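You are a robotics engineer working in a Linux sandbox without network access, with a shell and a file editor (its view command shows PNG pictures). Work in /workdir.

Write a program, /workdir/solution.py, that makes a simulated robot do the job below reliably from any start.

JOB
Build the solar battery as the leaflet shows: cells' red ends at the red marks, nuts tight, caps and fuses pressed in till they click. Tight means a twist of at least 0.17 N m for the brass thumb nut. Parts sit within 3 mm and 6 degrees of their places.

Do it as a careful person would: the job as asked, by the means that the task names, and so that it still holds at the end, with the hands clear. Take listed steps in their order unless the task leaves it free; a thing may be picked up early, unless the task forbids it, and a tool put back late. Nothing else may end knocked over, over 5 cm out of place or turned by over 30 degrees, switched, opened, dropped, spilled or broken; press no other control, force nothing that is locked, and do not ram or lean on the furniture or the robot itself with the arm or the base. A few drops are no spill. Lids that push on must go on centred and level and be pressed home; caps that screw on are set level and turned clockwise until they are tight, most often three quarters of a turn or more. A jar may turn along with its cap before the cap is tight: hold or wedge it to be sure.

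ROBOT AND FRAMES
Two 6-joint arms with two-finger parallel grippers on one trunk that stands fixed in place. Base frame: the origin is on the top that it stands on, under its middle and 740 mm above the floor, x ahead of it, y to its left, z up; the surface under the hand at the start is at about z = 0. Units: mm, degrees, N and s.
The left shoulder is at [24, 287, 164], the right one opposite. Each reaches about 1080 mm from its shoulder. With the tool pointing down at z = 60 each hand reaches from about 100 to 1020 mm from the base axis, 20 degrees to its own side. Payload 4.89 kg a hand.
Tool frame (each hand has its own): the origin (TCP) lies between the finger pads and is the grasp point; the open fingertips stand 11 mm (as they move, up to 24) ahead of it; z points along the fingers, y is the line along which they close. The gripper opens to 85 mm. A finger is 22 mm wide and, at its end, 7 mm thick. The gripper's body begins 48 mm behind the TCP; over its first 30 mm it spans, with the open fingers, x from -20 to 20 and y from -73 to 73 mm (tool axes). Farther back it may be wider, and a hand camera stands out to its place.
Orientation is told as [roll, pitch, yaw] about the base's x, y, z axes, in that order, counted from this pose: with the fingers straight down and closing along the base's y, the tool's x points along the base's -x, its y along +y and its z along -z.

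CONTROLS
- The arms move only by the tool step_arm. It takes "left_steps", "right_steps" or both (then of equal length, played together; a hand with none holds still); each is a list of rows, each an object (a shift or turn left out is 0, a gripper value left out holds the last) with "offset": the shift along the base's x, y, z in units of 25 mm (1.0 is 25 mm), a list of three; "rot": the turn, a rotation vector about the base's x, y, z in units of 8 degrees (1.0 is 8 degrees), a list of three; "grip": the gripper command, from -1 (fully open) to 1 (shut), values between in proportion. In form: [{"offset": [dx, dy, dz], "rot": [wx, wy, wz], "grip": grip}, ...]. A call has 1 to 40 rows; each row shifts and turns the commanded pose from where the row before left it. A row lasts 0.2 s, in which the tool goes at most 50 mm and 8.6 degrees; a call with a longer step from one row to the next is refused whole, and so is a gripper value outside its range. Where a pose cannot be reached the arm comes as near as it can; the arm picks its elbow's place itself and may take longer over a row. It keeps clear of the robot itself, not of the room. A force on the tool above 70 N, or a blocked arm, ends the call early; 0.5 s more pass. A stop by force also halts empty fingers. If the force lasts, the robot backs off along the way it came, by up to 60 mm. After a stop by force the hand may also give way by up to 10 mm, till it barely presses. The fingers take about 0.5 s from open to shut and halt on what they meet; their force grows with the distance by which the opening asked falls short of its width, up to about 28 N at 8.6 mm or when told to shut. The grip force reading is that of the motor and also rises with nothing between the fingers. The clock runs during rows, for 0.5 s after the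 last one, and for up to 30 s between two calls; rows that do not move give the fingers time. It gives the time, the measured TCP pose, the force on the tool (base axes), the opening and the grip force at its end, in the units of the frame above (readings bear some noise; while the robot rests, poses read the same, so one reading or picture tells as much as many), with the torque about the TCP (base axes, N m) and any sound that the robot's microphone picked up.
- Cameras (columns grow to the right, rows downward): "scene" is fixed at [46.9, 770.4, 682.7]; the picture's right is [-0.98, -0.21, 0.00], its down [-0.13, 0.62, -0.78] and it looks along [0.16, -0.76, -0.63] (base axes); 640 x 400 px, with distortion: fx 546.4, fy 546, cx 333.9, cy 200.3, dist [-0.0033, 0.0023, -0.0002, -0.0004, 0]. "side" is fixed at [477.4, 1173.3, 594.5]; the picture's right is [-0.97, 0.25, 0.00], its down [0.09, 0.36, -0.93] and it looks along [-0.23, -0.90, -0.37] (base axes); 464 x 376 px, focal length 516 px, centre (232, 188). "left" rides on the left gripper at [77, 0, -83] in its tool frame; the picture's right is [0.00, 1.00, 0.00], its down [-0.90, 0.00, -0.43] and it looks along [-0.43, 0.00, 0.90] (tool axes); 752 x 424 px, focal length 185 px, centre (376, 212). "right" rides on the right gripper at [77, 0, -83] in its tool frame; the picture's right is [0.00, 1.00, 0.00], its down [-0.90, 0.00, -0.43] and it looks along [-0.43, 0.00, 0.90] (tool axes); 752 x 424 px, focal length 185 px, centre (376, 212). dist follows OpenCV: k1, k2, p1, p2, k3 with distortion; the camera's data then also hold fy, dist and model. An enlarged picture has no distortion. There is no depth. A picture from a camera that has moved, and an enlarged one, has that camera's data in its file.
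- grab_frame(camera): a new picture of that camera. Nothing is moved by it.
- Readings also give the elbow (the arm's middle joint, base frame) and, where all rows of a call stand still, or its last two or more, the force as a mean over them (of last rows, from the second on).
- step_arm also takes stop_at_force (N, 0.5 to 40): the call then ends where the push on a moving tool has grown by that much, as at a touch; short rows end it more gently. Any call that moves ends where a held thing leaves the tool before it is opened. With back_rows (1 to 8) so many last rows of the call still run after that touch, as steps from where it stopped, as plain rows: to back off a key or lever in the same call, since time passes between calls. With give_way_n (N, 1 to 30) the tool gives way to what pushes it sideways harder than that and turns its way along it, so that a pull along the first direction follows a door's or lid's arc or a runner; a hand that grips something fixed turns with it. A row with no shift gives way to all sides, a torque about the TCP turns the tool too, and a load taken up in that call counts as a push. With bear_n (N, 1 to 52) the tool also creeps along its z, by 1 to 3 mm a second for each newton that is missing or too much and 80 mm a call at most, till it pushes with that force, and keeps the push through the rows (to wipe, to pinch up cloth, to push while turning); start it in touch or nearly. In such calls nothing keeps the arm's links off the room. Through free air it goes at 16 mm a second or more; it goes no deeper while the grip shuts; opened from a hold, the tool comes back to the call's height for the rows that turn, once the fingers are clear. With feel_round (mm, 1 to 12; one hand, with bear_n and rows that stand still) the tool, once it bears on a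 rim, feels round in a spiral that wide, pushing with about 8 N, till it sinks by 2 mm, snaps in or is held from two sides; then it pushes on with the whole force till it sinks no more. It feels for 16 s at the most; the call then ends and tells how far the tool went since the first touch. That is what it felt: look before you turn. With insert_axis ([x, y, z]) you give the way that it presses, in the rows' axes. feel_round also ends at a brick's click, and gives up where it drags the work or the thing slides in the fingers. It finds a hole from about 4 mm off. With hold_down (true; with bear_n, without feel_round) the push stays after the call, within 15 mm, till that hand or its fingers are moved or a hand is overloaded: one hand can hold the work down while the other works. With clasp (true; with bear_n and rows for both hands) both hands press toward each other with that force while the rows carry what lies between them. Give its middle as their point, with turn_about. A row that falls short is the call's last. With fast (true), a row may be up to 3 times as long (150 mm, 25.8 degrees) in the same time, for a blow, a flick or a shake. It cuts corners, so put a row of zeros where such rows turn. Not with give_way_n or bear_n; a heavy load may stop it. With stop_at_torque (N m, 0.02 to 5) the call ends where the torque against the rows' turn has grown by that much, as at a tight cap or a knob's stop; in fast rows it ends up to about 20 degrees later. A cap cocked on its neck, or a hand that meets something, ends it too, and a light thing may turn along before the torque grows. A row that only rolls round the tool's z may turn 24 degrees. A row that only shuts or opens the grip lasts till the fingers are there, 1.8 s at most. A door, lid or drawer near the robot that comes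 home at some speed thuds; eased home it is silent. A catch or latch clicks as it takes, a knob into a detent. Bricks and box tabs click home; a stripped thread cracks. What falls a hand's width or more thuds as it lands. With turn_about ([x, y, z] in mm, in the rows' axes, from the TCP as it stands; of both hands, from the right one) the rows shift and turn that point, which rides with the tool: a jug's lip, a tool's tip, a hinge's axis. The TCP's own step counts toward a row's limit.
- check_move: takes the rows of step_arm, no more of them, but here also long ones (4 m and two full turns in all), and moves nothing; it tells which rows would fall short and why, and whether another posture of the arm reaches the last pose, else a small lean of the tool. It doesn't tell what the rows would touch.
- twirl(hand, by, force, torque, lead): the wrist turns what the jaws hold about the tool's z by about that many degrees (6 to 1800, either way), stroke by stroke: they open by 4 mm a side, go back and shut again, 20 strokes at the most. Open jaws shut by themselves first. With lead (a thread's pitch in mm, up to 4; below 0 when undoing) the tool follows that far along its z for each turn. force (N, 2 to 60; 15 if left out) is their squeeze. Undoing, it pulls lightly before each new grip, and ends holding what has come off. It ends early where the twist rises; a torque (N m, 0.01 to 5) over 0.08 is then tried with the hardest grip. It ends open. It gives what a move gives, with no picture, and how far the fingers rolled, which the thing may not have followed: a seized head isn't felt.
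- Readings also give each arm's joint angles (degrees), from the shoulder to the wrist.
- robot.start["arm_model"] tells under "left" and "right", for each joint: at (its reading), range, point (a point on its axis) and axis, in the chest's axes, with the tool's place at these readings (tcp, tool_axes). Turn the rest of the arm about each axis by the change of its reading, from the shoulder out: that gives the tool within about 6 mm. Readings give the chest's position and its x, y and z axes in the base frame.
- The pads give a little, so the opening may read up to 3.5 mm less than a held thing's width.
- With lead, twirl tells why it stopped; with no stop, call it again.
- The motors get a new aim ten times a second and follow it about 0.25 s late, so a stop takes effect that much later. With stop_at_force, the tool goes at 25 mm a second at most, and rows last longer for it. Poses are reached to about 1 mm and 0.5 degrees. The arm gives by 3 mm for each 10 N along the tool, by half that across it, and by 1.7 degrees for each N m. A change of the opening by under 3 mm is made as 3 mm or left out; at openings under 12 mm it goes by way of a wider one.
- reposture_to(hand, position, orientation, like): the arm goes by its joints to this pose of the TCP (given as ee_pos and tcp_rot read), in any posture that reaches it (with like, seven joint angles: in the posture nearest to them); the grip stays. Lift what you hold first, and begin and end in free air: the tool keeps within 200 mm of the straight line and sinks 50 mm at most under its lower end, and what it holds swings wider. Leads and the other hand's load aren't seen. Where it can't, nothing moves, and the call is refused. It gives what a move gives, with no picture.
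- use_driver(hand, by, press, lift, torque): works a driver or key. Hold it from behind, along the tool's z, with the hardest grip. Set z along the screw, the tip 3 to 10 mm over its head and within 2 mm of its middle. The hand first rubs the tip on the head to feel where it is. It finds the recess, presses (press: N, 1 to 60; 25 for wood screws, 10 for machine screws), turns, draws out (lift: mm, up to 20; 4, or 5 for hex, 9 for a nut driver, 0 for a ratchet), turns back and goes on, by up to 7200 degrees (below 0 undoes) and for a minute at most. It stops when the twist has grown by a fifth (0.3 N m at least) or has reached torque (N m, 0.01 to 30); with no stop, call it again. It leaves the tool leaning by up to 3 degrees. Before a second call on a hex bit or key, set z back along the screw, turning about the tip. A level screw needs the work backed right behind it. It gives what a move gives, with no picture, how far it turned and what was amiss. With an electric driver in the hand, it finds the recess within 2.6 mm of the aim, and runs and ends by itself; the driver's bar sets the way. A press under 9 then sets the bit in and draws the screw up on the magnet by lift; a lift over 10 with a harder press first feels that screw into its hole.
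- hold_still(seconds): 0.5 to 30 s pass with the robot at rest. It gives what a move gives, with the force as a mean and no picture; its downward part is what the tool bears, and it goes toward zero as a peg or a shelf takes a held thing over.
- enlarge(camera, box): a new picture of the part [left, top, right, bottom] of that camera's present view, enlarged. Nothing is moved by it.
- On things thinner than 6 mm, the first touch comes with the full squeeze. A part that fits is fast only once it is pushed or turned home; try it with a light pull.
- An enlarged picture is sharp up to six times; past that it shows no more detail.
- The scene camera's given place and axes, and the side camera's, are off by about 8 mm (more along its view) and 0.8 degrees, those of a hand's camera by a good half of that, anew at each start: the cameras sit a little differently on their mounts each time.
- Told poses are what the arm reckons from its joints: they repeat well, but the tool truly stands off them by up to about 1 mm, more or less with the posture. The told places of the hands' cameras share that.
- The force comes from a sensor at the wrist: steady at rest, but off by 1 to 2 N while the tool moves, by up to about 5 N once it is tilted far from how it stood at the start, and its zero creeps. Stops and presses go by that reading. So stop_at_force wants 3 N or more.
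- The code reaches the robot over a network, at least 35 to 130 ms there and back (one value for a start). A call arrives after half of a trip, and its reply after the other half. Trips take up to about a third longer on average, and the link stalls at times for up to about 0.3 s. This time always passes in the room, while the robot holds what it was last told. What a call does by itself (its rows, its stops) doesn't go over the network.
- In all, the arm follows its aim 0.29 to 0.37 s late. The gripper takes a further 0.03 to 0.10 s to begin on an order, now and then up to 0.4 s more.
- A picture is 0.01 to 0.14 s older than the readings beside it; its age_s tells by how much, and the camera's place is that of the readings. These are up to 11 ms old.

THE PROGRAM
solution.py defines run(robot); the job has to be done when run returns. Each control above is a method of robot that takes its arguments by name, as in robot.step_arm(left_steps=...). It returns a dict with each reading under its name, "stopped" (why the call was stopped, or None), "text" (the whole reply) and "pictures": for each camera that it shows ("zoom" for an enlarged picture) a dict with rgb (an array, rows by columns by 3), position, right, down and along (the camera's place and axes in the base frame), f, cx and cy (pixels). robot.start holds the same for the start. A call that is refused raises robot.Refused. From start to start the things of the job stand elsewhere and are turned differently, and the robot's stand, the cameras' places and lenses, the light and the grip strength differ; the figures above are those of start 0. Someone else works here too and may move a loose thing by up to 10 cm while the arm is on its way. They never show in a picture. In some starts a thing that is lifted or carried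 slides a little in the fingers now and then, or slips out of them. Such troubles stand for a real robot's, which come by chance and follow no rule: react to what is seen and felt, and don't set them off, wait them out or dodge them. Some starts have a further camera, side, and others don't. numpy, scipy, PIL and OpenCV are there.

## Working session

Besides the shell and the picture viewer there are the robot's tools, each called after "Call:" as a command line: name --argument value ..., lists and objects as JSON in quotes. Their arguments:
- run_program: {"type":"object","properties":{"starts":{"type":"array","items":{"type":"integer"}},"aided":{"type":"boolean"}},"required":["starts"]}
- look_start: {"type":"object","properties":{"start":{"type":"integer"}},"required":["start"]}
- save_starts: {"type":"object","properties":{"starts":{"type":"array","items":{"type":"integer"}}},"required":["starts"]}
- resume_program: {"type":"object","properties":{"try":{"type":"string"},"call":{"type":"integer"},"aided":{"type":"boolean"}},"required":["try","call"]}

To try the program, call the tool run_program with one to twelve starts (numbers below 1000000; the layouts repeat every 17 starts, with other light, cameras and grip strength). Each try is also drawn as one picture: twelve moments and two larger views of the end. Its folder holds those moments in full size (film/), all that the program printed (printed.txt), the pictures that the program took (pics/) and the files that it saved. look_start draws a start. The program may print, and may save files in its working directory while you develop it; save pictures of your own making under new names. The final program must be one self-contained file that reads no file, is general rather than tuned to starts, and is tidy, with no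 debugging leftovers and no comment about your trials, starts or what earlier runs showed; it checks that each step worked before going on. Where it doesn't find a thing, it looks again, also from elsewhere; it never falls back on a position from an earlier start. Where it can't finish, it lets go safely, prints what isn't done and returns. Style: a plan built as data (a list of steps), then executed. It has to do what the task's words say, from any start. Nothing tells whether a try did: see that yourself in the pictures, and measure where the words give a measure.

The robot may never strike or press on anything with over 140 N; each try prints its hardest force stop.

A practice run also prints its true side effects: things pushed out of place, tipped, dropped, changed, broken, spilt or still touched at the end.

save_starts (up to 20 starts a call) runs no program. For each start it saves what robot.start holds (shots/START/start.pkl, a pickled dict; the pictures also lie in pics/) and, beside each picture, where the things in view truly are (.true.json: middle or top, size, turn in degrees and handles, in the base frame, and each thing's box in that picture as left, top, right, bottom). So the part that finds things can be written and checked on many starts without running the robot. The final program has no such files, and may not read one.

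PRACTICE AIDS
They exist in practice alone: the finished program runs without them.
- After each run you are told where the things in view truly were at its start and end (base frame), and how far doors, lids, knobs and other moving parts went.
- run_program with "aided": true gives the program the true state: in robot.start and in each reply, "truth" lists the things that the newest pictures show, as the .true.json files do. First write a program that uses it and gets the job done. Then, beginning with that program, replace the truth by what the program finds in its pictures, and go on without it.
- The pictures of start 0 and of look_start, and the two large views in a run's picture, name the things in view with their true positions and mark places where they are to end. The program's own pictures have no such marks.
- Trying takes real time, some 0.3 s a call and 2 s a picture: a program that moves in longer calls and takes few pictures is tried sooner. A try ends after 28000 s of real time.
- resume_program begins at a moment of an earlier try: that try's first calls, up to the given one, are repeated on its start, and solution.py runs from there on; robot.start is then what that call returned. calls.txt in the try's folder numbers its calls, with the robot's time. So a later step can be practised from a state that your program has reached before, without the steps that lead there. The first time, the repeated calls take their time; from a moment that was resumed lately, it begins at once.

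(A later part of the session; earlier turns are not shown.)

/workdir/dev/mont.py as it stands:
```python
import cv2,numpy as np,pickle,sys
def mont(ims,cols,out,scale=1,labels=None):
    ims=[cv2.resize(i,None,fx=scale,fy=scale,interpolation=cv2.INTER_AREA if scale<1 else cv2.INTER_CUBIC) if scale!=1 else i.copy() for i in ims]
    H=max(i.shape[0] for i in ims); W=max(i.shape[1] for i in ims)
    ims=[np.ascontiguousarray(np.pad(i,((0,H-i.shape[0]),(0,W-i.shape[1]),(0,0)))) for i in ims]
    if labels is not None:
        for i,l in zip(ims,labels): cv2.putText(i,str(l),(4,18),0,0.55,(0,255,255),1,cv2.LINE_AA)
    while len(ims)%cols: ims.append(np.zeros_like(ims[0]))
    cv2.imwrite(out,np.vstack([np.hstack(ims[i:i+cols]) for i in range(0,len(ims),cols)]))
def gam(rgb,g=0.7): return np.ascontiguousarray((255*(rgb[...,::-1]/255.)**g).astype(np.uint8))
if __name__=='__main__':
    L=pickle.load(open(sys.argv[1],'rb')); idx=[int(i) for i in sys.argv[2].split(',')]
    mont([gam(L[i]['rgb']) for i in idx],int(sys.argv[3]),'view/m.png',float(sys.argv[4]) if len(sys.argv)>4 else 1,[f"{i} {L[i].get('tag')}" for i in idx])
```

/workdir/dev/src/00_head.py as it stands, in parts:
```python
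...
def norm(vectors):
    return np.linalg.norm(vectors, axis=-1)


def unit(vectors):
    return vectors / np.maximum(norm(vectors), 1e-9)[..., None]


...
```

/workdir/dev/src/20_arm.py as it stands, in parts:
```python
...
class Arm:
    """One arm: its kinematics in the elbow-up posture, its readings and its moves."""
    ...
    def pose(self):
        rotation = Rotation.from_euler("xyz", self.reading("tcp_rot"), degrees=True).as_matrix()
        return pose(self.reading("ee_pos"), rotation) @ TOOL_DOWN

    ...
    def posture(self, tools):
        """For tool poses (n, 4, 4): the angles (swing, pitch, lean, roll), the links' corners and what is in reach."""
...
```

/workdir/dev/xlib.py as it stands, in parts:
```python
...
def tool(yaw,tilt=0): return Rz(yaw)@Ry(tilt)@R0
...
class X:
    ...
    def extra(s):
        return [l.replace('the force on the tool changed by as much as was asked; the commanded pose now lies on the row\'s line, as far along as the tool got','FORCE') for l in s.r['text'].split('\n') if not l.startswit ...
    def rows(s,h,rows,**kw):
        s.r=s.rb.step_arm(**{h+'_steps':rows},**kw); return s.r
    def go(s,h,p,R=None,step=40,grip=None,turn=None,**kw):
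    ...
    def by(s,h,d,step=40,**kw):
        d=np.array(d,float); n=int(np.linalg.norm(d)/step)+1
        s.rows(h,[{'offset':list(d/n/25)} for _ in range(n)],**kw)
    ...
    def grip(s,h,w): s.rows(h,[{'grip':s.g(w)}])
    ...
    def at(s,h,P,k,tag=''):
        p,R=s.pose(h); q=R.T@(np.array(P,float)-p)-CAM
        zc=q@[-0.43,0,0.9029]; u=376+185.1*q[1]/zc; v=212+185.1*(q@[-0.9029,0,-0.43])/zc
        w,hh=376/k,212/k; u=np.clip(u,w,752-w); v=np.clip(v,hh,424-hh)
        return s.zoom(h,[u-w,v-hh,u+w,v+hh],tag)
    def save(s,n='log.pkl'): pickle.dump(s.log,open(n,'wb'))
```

```bash
cd /workdir; cat > dev/fitself.py <<'E'
import pickle,numpy as np,re,glob,collections
exec(open('/workdir/dev/src/00_head.py').read()); exec(open('/workdir/dev/src/20_arm.py').read())
def camera_frame(p): return pose(p['position'],np.array([p['right'],p['down'],p['along']]).T)
class Rb: pass
rb=Rb(); rb.start=pickle.load(open(f'/workdir/shots/0/start.pkl','rb')); a=Arm(rb,'left')
out=sum([pickle.load(open(f,'rb')) for f in glob.glob('runs/*/scan.pkl')],[])
T=np.array([o[0] for o in out]); bad=np.array(['short' in o[2] for o in out]); an,c,ok=a.posture(T)
def dseg(P,A,B):
    d=B-A; t=np.clip(((P-A[:,None])*d[:,None]).sum(-1)/(d*d).sum(-1)[:,None],0,1); return norm(P-A[:,None]-t[...,None]*d[:,None])
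def tp(pts): return np.einsum('nij,kj->nki',T[:,:3,:3],np.array(pts,float))+T[:,None,:3,3]
axis=tp([[0,0,z] for z in range(-240,11,25)])
cam=tp([[80,0,-96]])
sh_end=c[:,2]+unit(c[:,2]-c[:,1])*10
F={'ax_col':dseg(axis,c[:,0],c[:,1]).min(1),'ax_sh':dseg(axis,c[:,1],c[:,2]).min(1),'ax_up':dseg(axis,c[:,2],c[:,3]).min(1),'cam_col':dseg(cam,c[:,0],c[:,1]).min(1),'cam_sh':dseg(cam,c[:,1],c[:,2]).min(1),'cam_up':dseg(cam,c[:,2],c[:,3]).min(1),
'kn_up':dseg(c[:,6:7],c[:,2],c[:,3]).min(1),'w1_col':dseg(c[:,5:6],c[:,0],c[:,1]).min(1),'r':norm(T[:,:2,3]-[60,420]),'span':norm(c[:,5]-c[:,1])}
for k,v in F.items():
    th=np.sort(v); err=[((v<t)!=bad).sum() for t in th]; print(k,round(th[np.argmin(err)]),min(err),'min ok',v[~bad].min().round(),'max bad',v[bad].max().round())
vert=T[:,2,2]<-.999
o=np.argsort(F['r']); print(' '.join(f"{F['r'][i]:.0f}{'X' if bad[i] else '.'}z{T[i,2,3]:.0f}r{an[i,3]:.0f}" for i in o if vert[i] and F['r'][i]<262))
E
python3 dev/fitself.py
```

```text
ax_col 188 69 min ok 119.0 max bad 245.0
ax_sh 139 41 min ok 100.0 max bad 167.0
ax_up 140 40 min ok 100.0 max bad 182.0
cam_col 158 106 min ok 126.0 max bad 294.0
cam_sh 132 88 min ok 105.0 max bad 238.0
cam_up 132 90 min ok 105.0 max bad 240.0
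kn_up 139 131 min ok 139.0 max bad 287.0
w1_col 151 131 min ok 151.0 max bad 327.0
r 186 71 min ok 122.0 max bad 267.0
span 151 131 min ok 151.0 max bad 327.0
160Xz120r160 160Xz200r-58 161Xz200r-23 161Xz120r-71 162Xz120r71 163Xz200r158 164Xz120r77 164Xz120r-107 165Xz120r3 165Xz200r-19 165.z200r-6 166Xz120r93 166Xz200r144 166Xz120r-65 167Xz120r-40 169.z200r19 170Xz200r159 170Xz120r-145 171Xz120r54 172Xz120r-75 172Xz120r103 172Xz120r-48 173.z200r-32 173Xz200r158 174Xz120r-154 174Xz200r-111 175Xz200r-102 175Xz120r-131 175Xz200r67 176Xz200r130 177Xz200r124 178Xz120r13 178Xz200r107 178Xz200r90 179Xz120r67 179Xz120r-136 179Xz120r26 180.z200r-20 180Xz200r-134 181Xz120r38 181Xz120r110 182Xz200r-112 182Xz120r69 182Xz200r-97 183Xz200r136 183Xz200r-156 183Xz120r0 183Xz120r-95 184Xz120r-28 184Xz200r82 185Xz200r112 185Xz200r73 186Xz200r-92 186Xz120r-53 187.z200r123 188.z200r-119 188Xz200r-81 190Xz120r-76 191.z200r-114 191Xz200r30 192Xz200r-78 192.z200r-39 192.z200r-163 193Xz120r100 194Xz120r129 195.z200r-71 195.z200r94 197.z200r112 198.z200r101 198.z120r156 199Xz120r100 199.z200r38 199.z200r-3 200.z200r159 200Xz120r-16 200Xz120r22 200.z200r38 201Xz120r-105 203.z200r123 204Xz120r4 205.z200r-18 206.z200r106 206.z200r48 207.z120r-130 207.z120r-126 208.z120r60 208.z120r-119 209.z200r108 209.z200r-61 209.z200r-138 209.z200r-58 211.z120r95 212.z120r-41 212.z200r-68 213.z120r131 214.z120r160 214.z120r14 217.z200r92 217.z200r87 218.z200r-60 218.z120r67 219.z120r-99 219.z200r106 220.z120r123 220.z120r-38 220.z120r122 221.z200r28 221.z120r153 222.z120r-123 223.z200r-13 223.z200r66 223.z200r-90 223.z120r82 223.z120r110 224.z200r104 225.z200r147 225.z200r-139 226.z120r85 226.z200r-153 226.z120r144 226.z200r88 227.z200r122 227.z200r-166 228.z120r-57 228.z200r-7 229.z120r162 229.z120r-150 232.z200r-149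 232.z200r-15 233.z200r57 233.z200r-36 233.z120r19 234.z200r110 235.z200r30 235.z200r-72 236.z200r20 236.z200r149 238.z200r-164 238.z200r-144 239.z120r-104 241.z200r-142 243.z120r-39 245.z120r39 245.z120r135 245.z30r-67 245.z200r-78 245.z30r-150 246.z200r-38 247.z120r105 247.z120r89 247.z200r135 248.z200r-117 248.z30r-29 249.z30r120 249.z200r145 249.z120r60 250.z200r98 250.z30r-3 250.z200r12 251.z120r29 251.z120r-5 251.z120r74 252.z30r25 252.z30r-33 252.z120r123 253.z30r-104 253.z120r97 253.z30r-74 253.z120r-47 254.z120r-22 254.z120r138 255.z30r89 256.z30r-139 257.z30r-20 257.z200r124 257.z30r37 259.z120r59 259.z120r-109 259.z30r98 260.z120r84 261.z30r-90 261.z30r-119 261.z200r138 261.z120r65 262.z120r161
```

```bash
cd /workdir; cat >> dev/fitself.py <<'E'
print()
G={'axis':tp([[0,0,z] for z in (-240,-190,-140,-95)]),'tip':tp([[0,0,0]]),'kn':tp([[0,50,-50],[0,-50,-50]]),'cam':tp([[80,0,-96]])}
C={'col':(c[:,0],c[:,1]),'sh':(c[:,1],c[:,2]),'up':(c[:,2],c[:,3])}
D=np.array([[dseg(G[g],*C[k]).min(1) for k in C] for g in G])
print(np.round(D[:,:,~bad].min(2)))
for rg,rc in (([50,25,30,30],[70,70,70]),([50,25,30,30],[75,75,75]),([55,25,30,30],[80,80,80])):
    cl=(D-np.array(rg)[:,None,None]-np.array(rc)[None,:,None]).min((0,1)); print(np.sort(cl[~bad])[:14].round(),np.sort(cl[bad])[-25:].round())
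E
python3 dev/fitself.py | tail -8
```

```text
 [114. 113. 113.]
 [126. 105. 105.]]
[ 5.  8.  9. 10. 13. 14. 14. 15. 15. 15. 16. 16. 17. 18.] [11. 13. 13. 14. 15. 15. 15. 15. 16. 17. 17. 18. 18. 18. 18. 19. 19. 20.
 20. 23. 24. 25. 28. 34. 40.]
[-0.  3.  4.  5.  8.  9.  9. 10. 10. 10. 11. 11. 12. 13.] [ 6.  8.  8.  9. 10. 10. 10. 10. 11. 12. 12. 13. 13. 13. 13. 14. 14. 15.
 15. 18. 19. 20. 23. 29. 35.]
[-5. -2. -1.  0.  3.  4.  4.  5.  5.  5.  6.  6.  7.  8.] [ 1.  3.  3.  4.  5.  5.  5.  5.  6.  7.  7.  8.  8.  8.  8.  9.  9. 10.
 10. 10. 13. 14. 18. 24. 30.]
```

```bash
cd /workdir
cat > dev/e5.py <<'E'
def run(robot):
    x=X(robot); h='left'; O=np.array([1.0,1.25,-1]); x.r=robot.hold_still(seconds=.5)
    def W(bx,by,z): return np.array([390+by,-59.5-bx,z])+O
    def show(tag):
        r=x.r; print(tag,r[h+'_ee_pos'],'F',r[h+'_ft_force'],'Tz',r[h+'_ft_torque'][2],'w',r[h+'_gripper_width'],'q6',r[h+'_joint angles'][6],'t',r['clock'],x.extra())
    def unwind():
        q=x.r[h+'_joint angles']; x.go(h,x.pose(h)[0],turn=q[0]-q[6])
    x.go('right',[400,-650,350],tool(0))
    def pick(p,R,w,hi=200):
        x.go(h,[p[0],p[1],hi],R,grip=w); x.go(h,[p[0],p[1],p[2]+15],R); x.go(h,p,R,step=8); x.grip(h,0); show('shut'); x.go(h,[p[0],p[1],hi],R)
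    def hover(p,R,tag,hi=200):
        x.go(h,[p[0],p[1],hi],R); x.go(h,p,R); x.at(h,np.array(p)-[0,0,25],3,tag+' hover')
    def tw(**k): x.r=robot.twirl(hand=h,**k); show('twirl')
    def bear(n,tag,k=5,**kw): x.rows(h,[{}]*k,bear_n=n,**kw); show(tag)
    pick(np.array([396,-260,40])+O,tool(0),36); hover(W(104,33,140),tool(90),'cap')
    x.by(h,[0,0,-25],step=3,stop_at_force=5); show('down')
    bear(15,'bear15',5); bear(30,'bear30',5); bear(45,'bear45'); x.at(h,W(104,33,100),4,'cap in')
    x.grip(h,30); show('open'); x.by(h,[0,0,40]); x.at(h,W(104,33,100),4,'cap left'); x.grip(h,0)
    x.go(h,W(104,33,145)); x.by(h,[0,0,-25],step=2,stop_at_force=5); show('top'); bear(45,'press45'); x.by(h,[0,0,80]);x.at(h,W(104,33,100),4,'cap pressed')
    pick(np.array([292,-260,40])+O,tool(0),40)
    hover(W(0,33,140),tool(90),'nut')
    x.by(h,[0,0,-25],step=3,stop_at_force=5); show('down'); bear(8,'bear8'); bear(8,'feel',k=2,feel_round=4)
    for i in range(5):
        tw(by=1800,force=25,torque=0.25,lead=1.0); x.at(h,W(0,33,100),4,'twirled')
        if x.r['stopped'] or x.r['strokes']<4: break
    unwind(); x.grip(h,0); show('regrip'); x.rows(h,[{'rot':[0,0,-.25]}]*20,stop_at_torque=.25); show('torque')
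    x.grip(h,40); x.by(h,[0,0,60]); x.at(h,W(0,33,100),4,'done')
    x.save()
E
cat dev/xlib.py dev/e5.py > solution.py
```

```text
(no output)
```

Call:
resume_program --try "005_start12" --call 130

```text
start 12: the program ran to its end; ended at 278 s after 43 calls; force stops 0; side effects: none; picture: runs/011_start12/film.png
truly, at the start (base frame, mm): battery base middle [390.0, -60.0, 51.0], turned -90.0 degrees; blue battery cell middle [450.0, 325.0, 52.0], turned -90.0 degrees; blue battery cell middle [450.0, 245.0, 52.0], turned -90.0 degrees; blue battery cell middle [426.0, 165.0, 52.0], turned -146.0 degrees; red busbar middle [355.0, 203.0, 11.0], turned 96.0 degrees; orange busbar middle [325.0, 335.0, 11.0], turned 0.0 degrees; orange busbar middle [286.0, 30.0, 5.0], turned 69.0 degrees; black busbar middle [325.0, 275.0, 11.0], turned 0.0 degrees; white clamp bar middle [365.0, -315.0, 11.0], turned 0.0 degrees; clear terminal guard middle [365.0, -425.0, 41.0], turned 0.0 degrees; brass thumb nut middle [160.0, 325.0, 9.0], turned 151.0 degrees; brass thumb nut middle [237.0, 293.0, 15.0], turned -158.0 degrees; brass thumb nut middle [162.0, 243.0, 9.0], turned -19.0 degrees; brass thumb nut middle [164.0, 175.0, 9.0], turned 39.0 degrees; brass thumb nut middle [240.0, -260.0, 15.0], turned 90.0 degrees; brass thumb nut middle [292.0, -260.0, 15.0], turned 90.0 degrees
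truly, at the end (base frame, mm): battery base middle [390.0, -59.0, 51.0], turned -90.0 degrees; blue battery cell middle [390.0, -111.0, 55.0], turned -90.0 degrees; blue battery cell middle [391.0, -59.0, 55.0], turned 90.0 degrees; blue battery cell middle [391.0, -8.0, 55.0], turned -90.0 degrees; red busbar middle [372.0, 20.0, 95.0], turned 89.0 degrees; orange busbar middle [424.0, -34.0, 93.0], turned 90.0 degrees; orange busbar middle [358.0, -85.0, 93.0], turned 90.0 degrees; black busbar middle [424.0, -137.0, 93.0], turned 89.0 degrees; white clamp bar middle [390.0, -60.0, 89.0], turned 90.0 degrees; clear terminal guard middle [365.0, -425.0, 41.0], turned 0.0 degrees; brass thumb nut middle [160.0, 325.0, 9.0], turned 151.0 degrees; brass thumb nut middle [237.0, 295.0, 15.0], turned -158.0 degrees; brass thumb nut middle [162.0, 243.0, 9.0], turned -19.0 degrees; brass thumb nut middle [164.0, 175.0, 9.0], turned 39.0 degrees; brass thumb nut middle [240.0, -260.0, 15.0], turned 90.0 degrees; brass thumb nut middle [292.0, -260.0, 15.0], turned 90.0 degrees
shut [396.7, -258.6, 39.2] F [-0.7, -0.1, -0.4] Tz 0.02 w 20.0 q6 53.4 t 206.8 []
down [423.2, -162.7, 124.8] F [-2.4, -0.2, 1.1] Tz 0.01 w 20.0 q6 136.7 t 215.1 ['stopped in row 7 (left hand): FORCE']
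bear15 [423.5, -162.7, 124.6] F [-4.7, -0.6, 14.4] Tz 0.01 w 20.0 q6 136.6 t 216.9 []
bear30 [423.5, -163.2, 116.0] F [-6.1, 1.7, 21.1] Tz 0.0 w 20.0 q6 136.7 t 218.7 []
bear45 [423.7, -163.3, 108.1] F [-9.3, 6.4, 44.3] Tz 0.02 w 19.5 q6 136.7 t 220.4 []
open [424.3, -163.0, 108.6] F [2.0, 0.1, 0.9] Tz -0.01 w 29.6 q6 136.7 t 222.6 []
top [424.0, -162.0, 135.5] F [-0.4, 0.2, -0.5] Tz 0.02 w 20.0 q6 136.7 t 228.0 ['stopped in row 7 (left hand): FORCE']
press45 [423.6, -163.2, 117.3] F [-6.6, 0.5, 20.5] Tz 0.01 w 19.5 q6 136.6 t 229.8 []
shut [292.4, -259.4, 181.3] F [-0.3, 0.5, 0.0] Tz 0.03 w 0.0 q6 60.5 t 237.8 []
down [424.3, -58.5, 123.8] F [-0.5, 1.4, 1.3] Tz 0.03 w 0.0 q6 129.8 t 245.4 ['stopped in row 8 (left hand): FORCE']
bear8 [424.3, -58.5, 123.8] F [-2.1, 2.7, 7.5] Tz 0.03 w 0.0 q6 129.8 t 247.2 []
feel [427.7, -58.3, 123.8] F [-5.3, 2.7, 7.8] Tz -0.01 w 0.0 q6 129.4 t 264.2 ['the left tool went since the first touch: [3.4, 0.5, 0.0]']
twirl [427.0, -57.9, 123.8] F [-1.1, 0.7, 0.1] Tz 0.01 w 0.0 q6 129.5 t 266.4 ['fingers rolled: 0.0', 'strokes: 0', 'stopped: the jaws are shut, and hold nothing']
regrip [427.6, -58.1, 123.8] F [-1.4, 0.1, -0.2] Tz 0.03 w 0.0 q6 39.7 t 270.7 []
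torque [427.6, -58.3, 123.8] F [-1.1, -0.2, -0.6] Tz 0.02 w 0.0 q6 -0.1 t 275.5 []
```

```bash
cd /workdir; python3 -c "
import pickle
L=pickle.load(open('runs/011_start12/log.pkl','rb'))
for i,z in enumerate(L): print(i,z['tag'],z['read']['left_ee_pos'],z['read']['left_gripper_width'],[(t['name'],t['centre']) for t in z['truth'] or [] if 'cap' in t['name']])"; python3 dev/mont.py runs/011_start12/log.pkl 0,1,2,3 2 0.8
```

```text
0 cap hover [423.7, -161.9, 139.1] 20.0 []
1 cap in [423.7, -163.3, 108.1] 19.5 []
2 cap left [423.9, -161.9, 127.1] 29.6 []
3 cap pressed [424.6, -162.0, 187.0] 19.5 []
4 nut hover [424.0, -58.3, 138.3] 0.0 []
5 twirled [427.0, -57.9, 123.8] 0.0 []
6 done [426.6, -57.1, 183.1] 40.0 []
```

View /workdir/view/m.png

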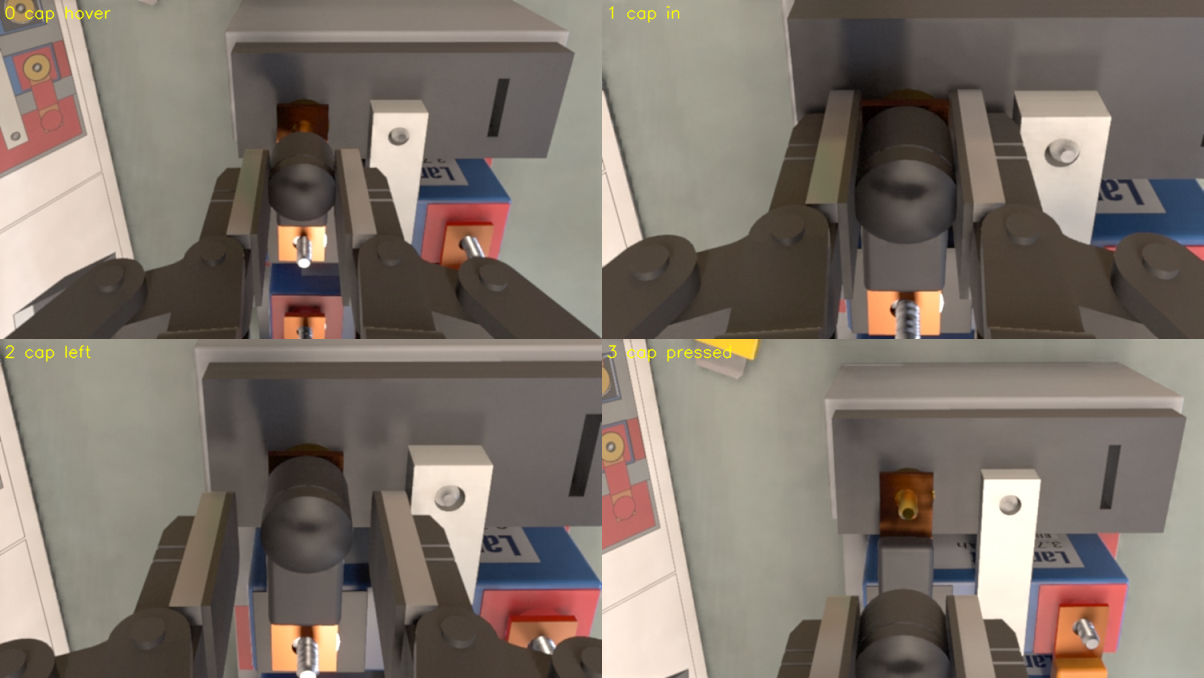

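```bash
cd /workdir; python3 - <<'E'
s=open('dev/e5.py').read()
a=s.index("    bear(15,"); b=s.index("    hover(W(0,33,140)")
s=s[:a]+'''    bear(12,'bear12',5); x.grip(h,30); show('open'); x.by(h,[0,0,40]); show('up'); x.go(h,W(104,33,150)); show('up2'); x.grip(h,0); show('shut')
    x.by(h,[0,0,-20],step=2,stop_at_force=5); show('top')
    for f in (15,25,35,45,52): bear(f,'press%d'%f)
    x.by(h,[0,0,60]); show('up'); x.at(h,W(104,33,100),4,'cap pressed')
    pick(np.array([292,-260,40])+O,tool(0),40)
'''+s[b:]
s=s.replace("x.go('right',[400,-650,350],tool(0))","x.go('right',[400,-700,350],tool(0))").replace("x.go(h,[p[0],p[1],hi],R,grip=w);","x.go(h,[380,-200,hi],R); x.go(h,[p[0],p[1],hi],R,grip=w); show('over');")
open('dev/e5.py','w').write(s)
E
cat dev/xlib.py dev/e5.py > solution.py
```

```text
(no output)
```

Call:
resume_program --try "005_start12" --call 130

```text
start 12: the program ran to its end; ended at 284 s after 45 calls; force stops 0; side effects: none; picture: runs/012_start12/film.png
truly, at the start (base frame, mm): battery base middle [390.0, -60.0, 51.0], turned -90.0 degrees; blue battery cell middle [450.0, 325.0, 52.0], turned -90.0 degrees; blue battery cell middle [450.0, 245.0, 52.0], turned -90.0 degrees; blue battery cell middle [426.0, 165.0, 52.0], turned -146.0 degrees; red busbar middle [355.0, 203.0, 11.0], turned 96.0 degrees; orange busbar middle [325.0, 335.0, 11.0], turned 0.0 degrees; orange busbar middle [286.0, 30.0, 5.0], turned 69.0 degrees; black busbar middle [325.0, 275.0, 11.0], turned 0.0 degrees; white clamp bar middle [365.0, -315.0, 11.0], turned 0.0 degrees; clear terminal guard middle [365.0, -425.0, 41.0], turned 0.0 degrees; brass thumb nut middle [160.0, 325.0, 9.0], turned 151.0 degrees; brass thumb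 nut middle [237.0, 293.0, 15.0], turned -158.0 degrees; brass thumb nut middle [162.0, 243.0, 9.0], turned -19.0 degrees; brass thumb nut middle [164.0, 175.0, 9.0], turned 39.0 degrees; brass thumb nut middle [240.0, -260.0, 15.0], turned 90.0 degrees; brass thumb nut middle [292.0, -260.0, 15.0], turned 90.0 degrees
truly, at the end (base frame, mm): battery base middle [390.0, -59.0, 51.0], turned -90.0 degrees; blue battery cell middle [390.0, -111.0, 55.0], turned -90.0 degrees; blue battery cell middle [391.0, -60.0, 55.0], turned 90.0 degrees; blue battery cell middle [391.0, -8.0, 55.0], turned -90.0 degrees; red busbar middle [372.0, 20.0, 95.0], turned 89.0 degrees; orange busbar middle [424.0, -34.0, 93.0], turned 90.0 degrees; orange busbar middle [359.0, -85.0, 93.0], turned 89.0 degrees; black busbar middle [424.0, -137.0, 93.0], turned 89.0 degrees; white clamp bar middle [391.0, -60.0, 89.0], turned 90.0 degrees; clear terminal guard middle [365.0, -425.0, 41.0], turned 0.0 degrees; brass thumb nut middle [160.0, 325.0, 9.0], turned 151.0 degrees; brass thumb nut middle [237.0, 295.0, 15.0], turned -158.0 degrees; brass thumb nut middle [162.0, 243.0, 9.0], turned -19.0 degrees; brass thumb nut middle [164.0, 175.0, 9.0], turned 39.0 degrees; brass thumb nut middle [240.0, -260.0, 15.0], turned 90.0 degrees; brass thumb nut middle [292.0, -260.0, 15.0], turned 90.0 degrees
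over [396.6, -258.8, 200.4] F [-1.0, 0.5, -0.3] Tz 0.01 w 35.9 q6 53.5 t 204.3 []
shut [396.7, -258.6, 39.4] F [-0.4, 0.5, 0.5] Tz 0.02 w 20.0 q6 53.6 t 208.3 []
down [423.4, -162.4, 125.6] F [-1.4, 0.0, 0.9] Tz 0.02 w 20.0 q6 136.9 t 216.6 ['stopped in row 7 (left hand): FORCE']
bear12 [423.5, -162.6, 125.4] F [-4.1, -0.7, 10.5] Tz 0.03 w 20.0 q6 136.9 t 218.4 []
open [423.4, -162.6, 125.4] F [-1.2, 0.1, -0.2] Tz 0.02 w 29.9 q6 136.9 t 220.0 []
up [424.0, -161.6, 160.1] F [-1.0, 0.3, -0.4] Tz 0.0 w 29.9 q6 136.8 t 221.1 []
up2 [423.9, -162.6, 149.0] F [-0.9, 0.9, 0.1] Tz 0.01 w 29.9 q6 136.8 t 222.1 []
shut [423.9, -162.6, 148.8] F [-0.8, 0.9, 0.1] Tz 0.02 w 0.0 q6 136.8 t 223.3 []
top [423.8, -163.0, 135.8] F [-0.3, -0.1, 1.3] Tz 0.05 w 0.0 q6 136.8 t 225.8 ['stopped in row 10 (left hand): FORCE']
press15 [424.0, -163.4, 135.5] F [-2.7, 1.7, 15.1] Tz 0.05 w 0.0 q6 136.8 t 227.6 []
press25 [424.1, -163.3, 135.3] F [-2.9, 1.2, 23.6] Tz 0.04 w 0.0 q6 136.8 t 229.3 []
press35 [424.0, -162.9, 134.3] F [-6.4, 7.0, 34.1] Tz 0.01 w 0.0 q6 136.8 t 231.1 ['heard: snap']
press45 [424.1, -162.9, 134.2] F [-8.8, 9.5, 44.5] Tz 0.01 w 0.0 q6 136.8 t 232.9 []
press52 [424.1, -163.0, 134.1] F [-9.8, 10.5, 50.6] Tz 0.03 w 0.0 q6 136.8 t 234.7 []
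up [423.9, -162.8, 169.3] F [-0.2, 0.1, 0.0] Tz 0.0 w 0.0 q6 136.8 t 235.8 []
over [293.0, -258.8, 200.2] F [-0.8, 1.1, -0.6] Tz 0.02 w 40.0 q6 60.2 t 240.5 []
shut [293.0, -258.7, 175.5] F [-0.8, 0.5, -0.6] Tz 0.01 w 0.0 q6 60.6 t 243.6 []
down [424.2, -58.5, 123.8] F [-0.4, 0.3, 1.0] Tz 0.02 w 0.0 q6 129.7 t 251.4 ['stopped in row 8 (left hand): FORCE']
bear8 [424.2, -58.5, 123.8] F [-2.0, 1.7, 7.6] Tz 0.02 w 0.0 q6 129.7 t 253.2 []
feel [426.4, -60.3, 123.6] F [-2.8, 2.4, 9.7] Tz 0.02 w 0.0 q6 129.7 t 270.1 ['the left tool went since the first touch: [2.1, -2.1, 0.0]']
twirl [425.4, -60.4, 123.9] F [-0.9, 0.2, -0.1] Tz 0.02 w 0.0 q6 129.8 t 272.4 ['fingers rolled: 0.0', 'strokes: 0', 'stopped: the jaws are shut, and hold nothing']
regrip [425.2, -60.5, 124.0] F [-1.1, 0.4, -0.1] Tz 0.01 w 0.0 q6 40.0 t 276.7 []
torque [425.9, -60.4, 123.9] F [-0.6, 0.5, -0.1] Tz 0.01 w 0.0 q6 -0.1 t 281.4 []
```

```bash
cd /workdir
python3 - <<'E'
s=open('dev/e5.py').read()
a=s.index("    pick(np.array([396"); b=s.index("    pick(np.array([292")
s=s[:a]+s[b:]
s=s.replace("[400,-700,350]","[520,-480,350]").replace("pick(np.array([292,-260,40])+O,tool(0),40)","pick(np.array([292,-260,40])+O,tool(-90),40)")
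open('dev/e5.py','w').write(s)
E
cat dev/xlib.py dev/e5.py > solution.py
```

```text
(no output)
```

Call:
resume_program --try "005_start12" --call 130

```text
start 12: the program ran to its end; ended at 402 s after 26 calls; force stops 0; side effects: none; picture: runs/013_start12/film.png
truly, at the start (base frame, mm): battery base middle [390.0, -60.0, 51.0], turned -90.0 degrees; blue battery cell middle [450.0, 325.0, 52.0], turned -90.0 degrees; blue battery cell middle [450.0, 245.0, 52.0], turned -90.0 degrees; blue battery cell middle [426.0, 165.0, 52.0], turned -146.0 degrees; red busbar middle [355.0, 203.0, 11.0], turned 96.0 degrees; orange busbar middle [325.0, 335.0, 11.0], turned 0.0 degrees; orange busbar middle [286.0, 30.0, 5.0], turned 69.0 degrees; black busbar middle [325.0, 275.0, 11.0], turned 0.0 degrees; white clamp bar middle [365.0, -315.0, 11.0], turned 0.0 degrees; clear terminal guard middle [365.0, -425.0, 41.0], turned 0.0 degrees; brass thumb nut middle [160.0, 325.0, 9.0], turned 151.0 degrees; brass thumb nut middle [237.0, 293.0, 15.0], turned -158.0 degrees; brass thumb nut middle [162.0, 243.0, 9.0], turned -19.0 degrees; brass thumb nut middle [164.0, 175.0, 9.0], turned 39.0 degrees; brass thumb nut middle [240.0, -260.0, 15.0], turned 90.0 degrees; brass thumb nut middle [292.0, -260.0, 15.0], turned 90.0 degrees
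truly, at the end (base frame, mm): battery base middle [390.0, -59.0, 51.0], turned -90.0 degrees; blue battery cell middle [390.0, -111.0, 55.0], turned -89.0 degrees; blue battery cell middle [390.0, -59.0, 55.0], turned 89.0 degrees; blue battery cell middle [390.0, -8.0, 55.0], turned -90.0 degrees; red busbar middle [374.0, 21.0, 94.0], turned 86.0 degrees; orange busbar middle [423.0, -33.0, 93.0], turned 90.0 degrees; orange busbar middle [357.0, -85.0, 93.0], turned 90.0 degrees; black busbar middle [424.0, -138.0, 93.0], turned 89.0 degrees; white clamp bar middle [390.0, -59.0, 89.0], turned 89.0 degrees; clear terminal guard middle [365.0, -425.0, 41.0], turned 0.0 degrees; brass thumb nut middle [160.0, 325.0, 9.0], turned 151.0 degrees; brass thumb nut middle [237.0, 295.0, 15.0], turned -158.0 degrees; brass thumb nut middle [162.0, 243.0, 9.0], turned -19.0 degrees; brass thumb nut middle [164.0, 175.0, 9.0], turned 39.0 degrees; brass thumb nut middle [240.0, -260.0, 15.0], turned 90.0 degrees; brass thumb nut middle [423.0, -60.0, 99.0], turned -106.0 degrees
over [291.8, -258.5, 199.9] F [-0.6, 0.6, 0.0] Tz 0.03 w 40.0 q6 -29.5 t 206.8 []
shut [292.8, -258.3, 39.0] F [-0.6, 0.7, 0.7] Tz 0.0 w 23.9 q6 -29.6 t 210.7 []
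down [423.3, -58.3, 132.9] F [-1.1, 0.8, 1.1] Tz 0.03 w 23.9 q6 130.1 t 220.8 ['stopped in row 4 (left hand): FORCE']
bear8 [423.4, -58.4, 132.9] F [-2.7, 2.0, 7.1] Tz 0.03 w 23.9 q6 130.1 t 222.6 []
feel [423.7, -64.6, 128.6] F [2.5, 6.0, 6.9] Tz 0.01 w 23.9 q6 131.3 t 239.6 ['the left tool went since the first touch: [0.2, -6.1, -4.4]']
twirl [423.7, -60.2, 124.2] F [-0.6, 0.5, 0.0] Tz 0.01 w 35.9 q6 -149.7 t 306.4 ['fingers rolled: 1180.0', 'strokes: 7']
twirl [423.1, -59.9, 122.2] F [-1.2, 0.1, -0.2] Tz 0.02 w 35.9 q6 -149.1 t 369.9 ['fingers rolled: 900.0', 'strokes: 6']
twirl [423.5, -59.4, 122.0] F [-0.1, 0.5, -0.7] Tz 0.04 w 36.4 q6 -86.7 t 393.3 ['fingers rolled: 79.0', 'strokes: 3', 'stopped: the twist at the wrist rose to the torque asked for']
regrip [423.6, -59.3, 122.5] F [0.4, -0.5, 0.4] Tz 0.06 w 23.1 q6 39.9 t 398.5 []
torque [423.5, -59.7, 122.5] F [-0.5, 1.1, -0.8] Tz -0.01 w 23.1 q6 38.5 t 399.6 ['stopped in row 3 (left hand): the torque grew by the amount asked; the commanded pose is now the measured one']
```

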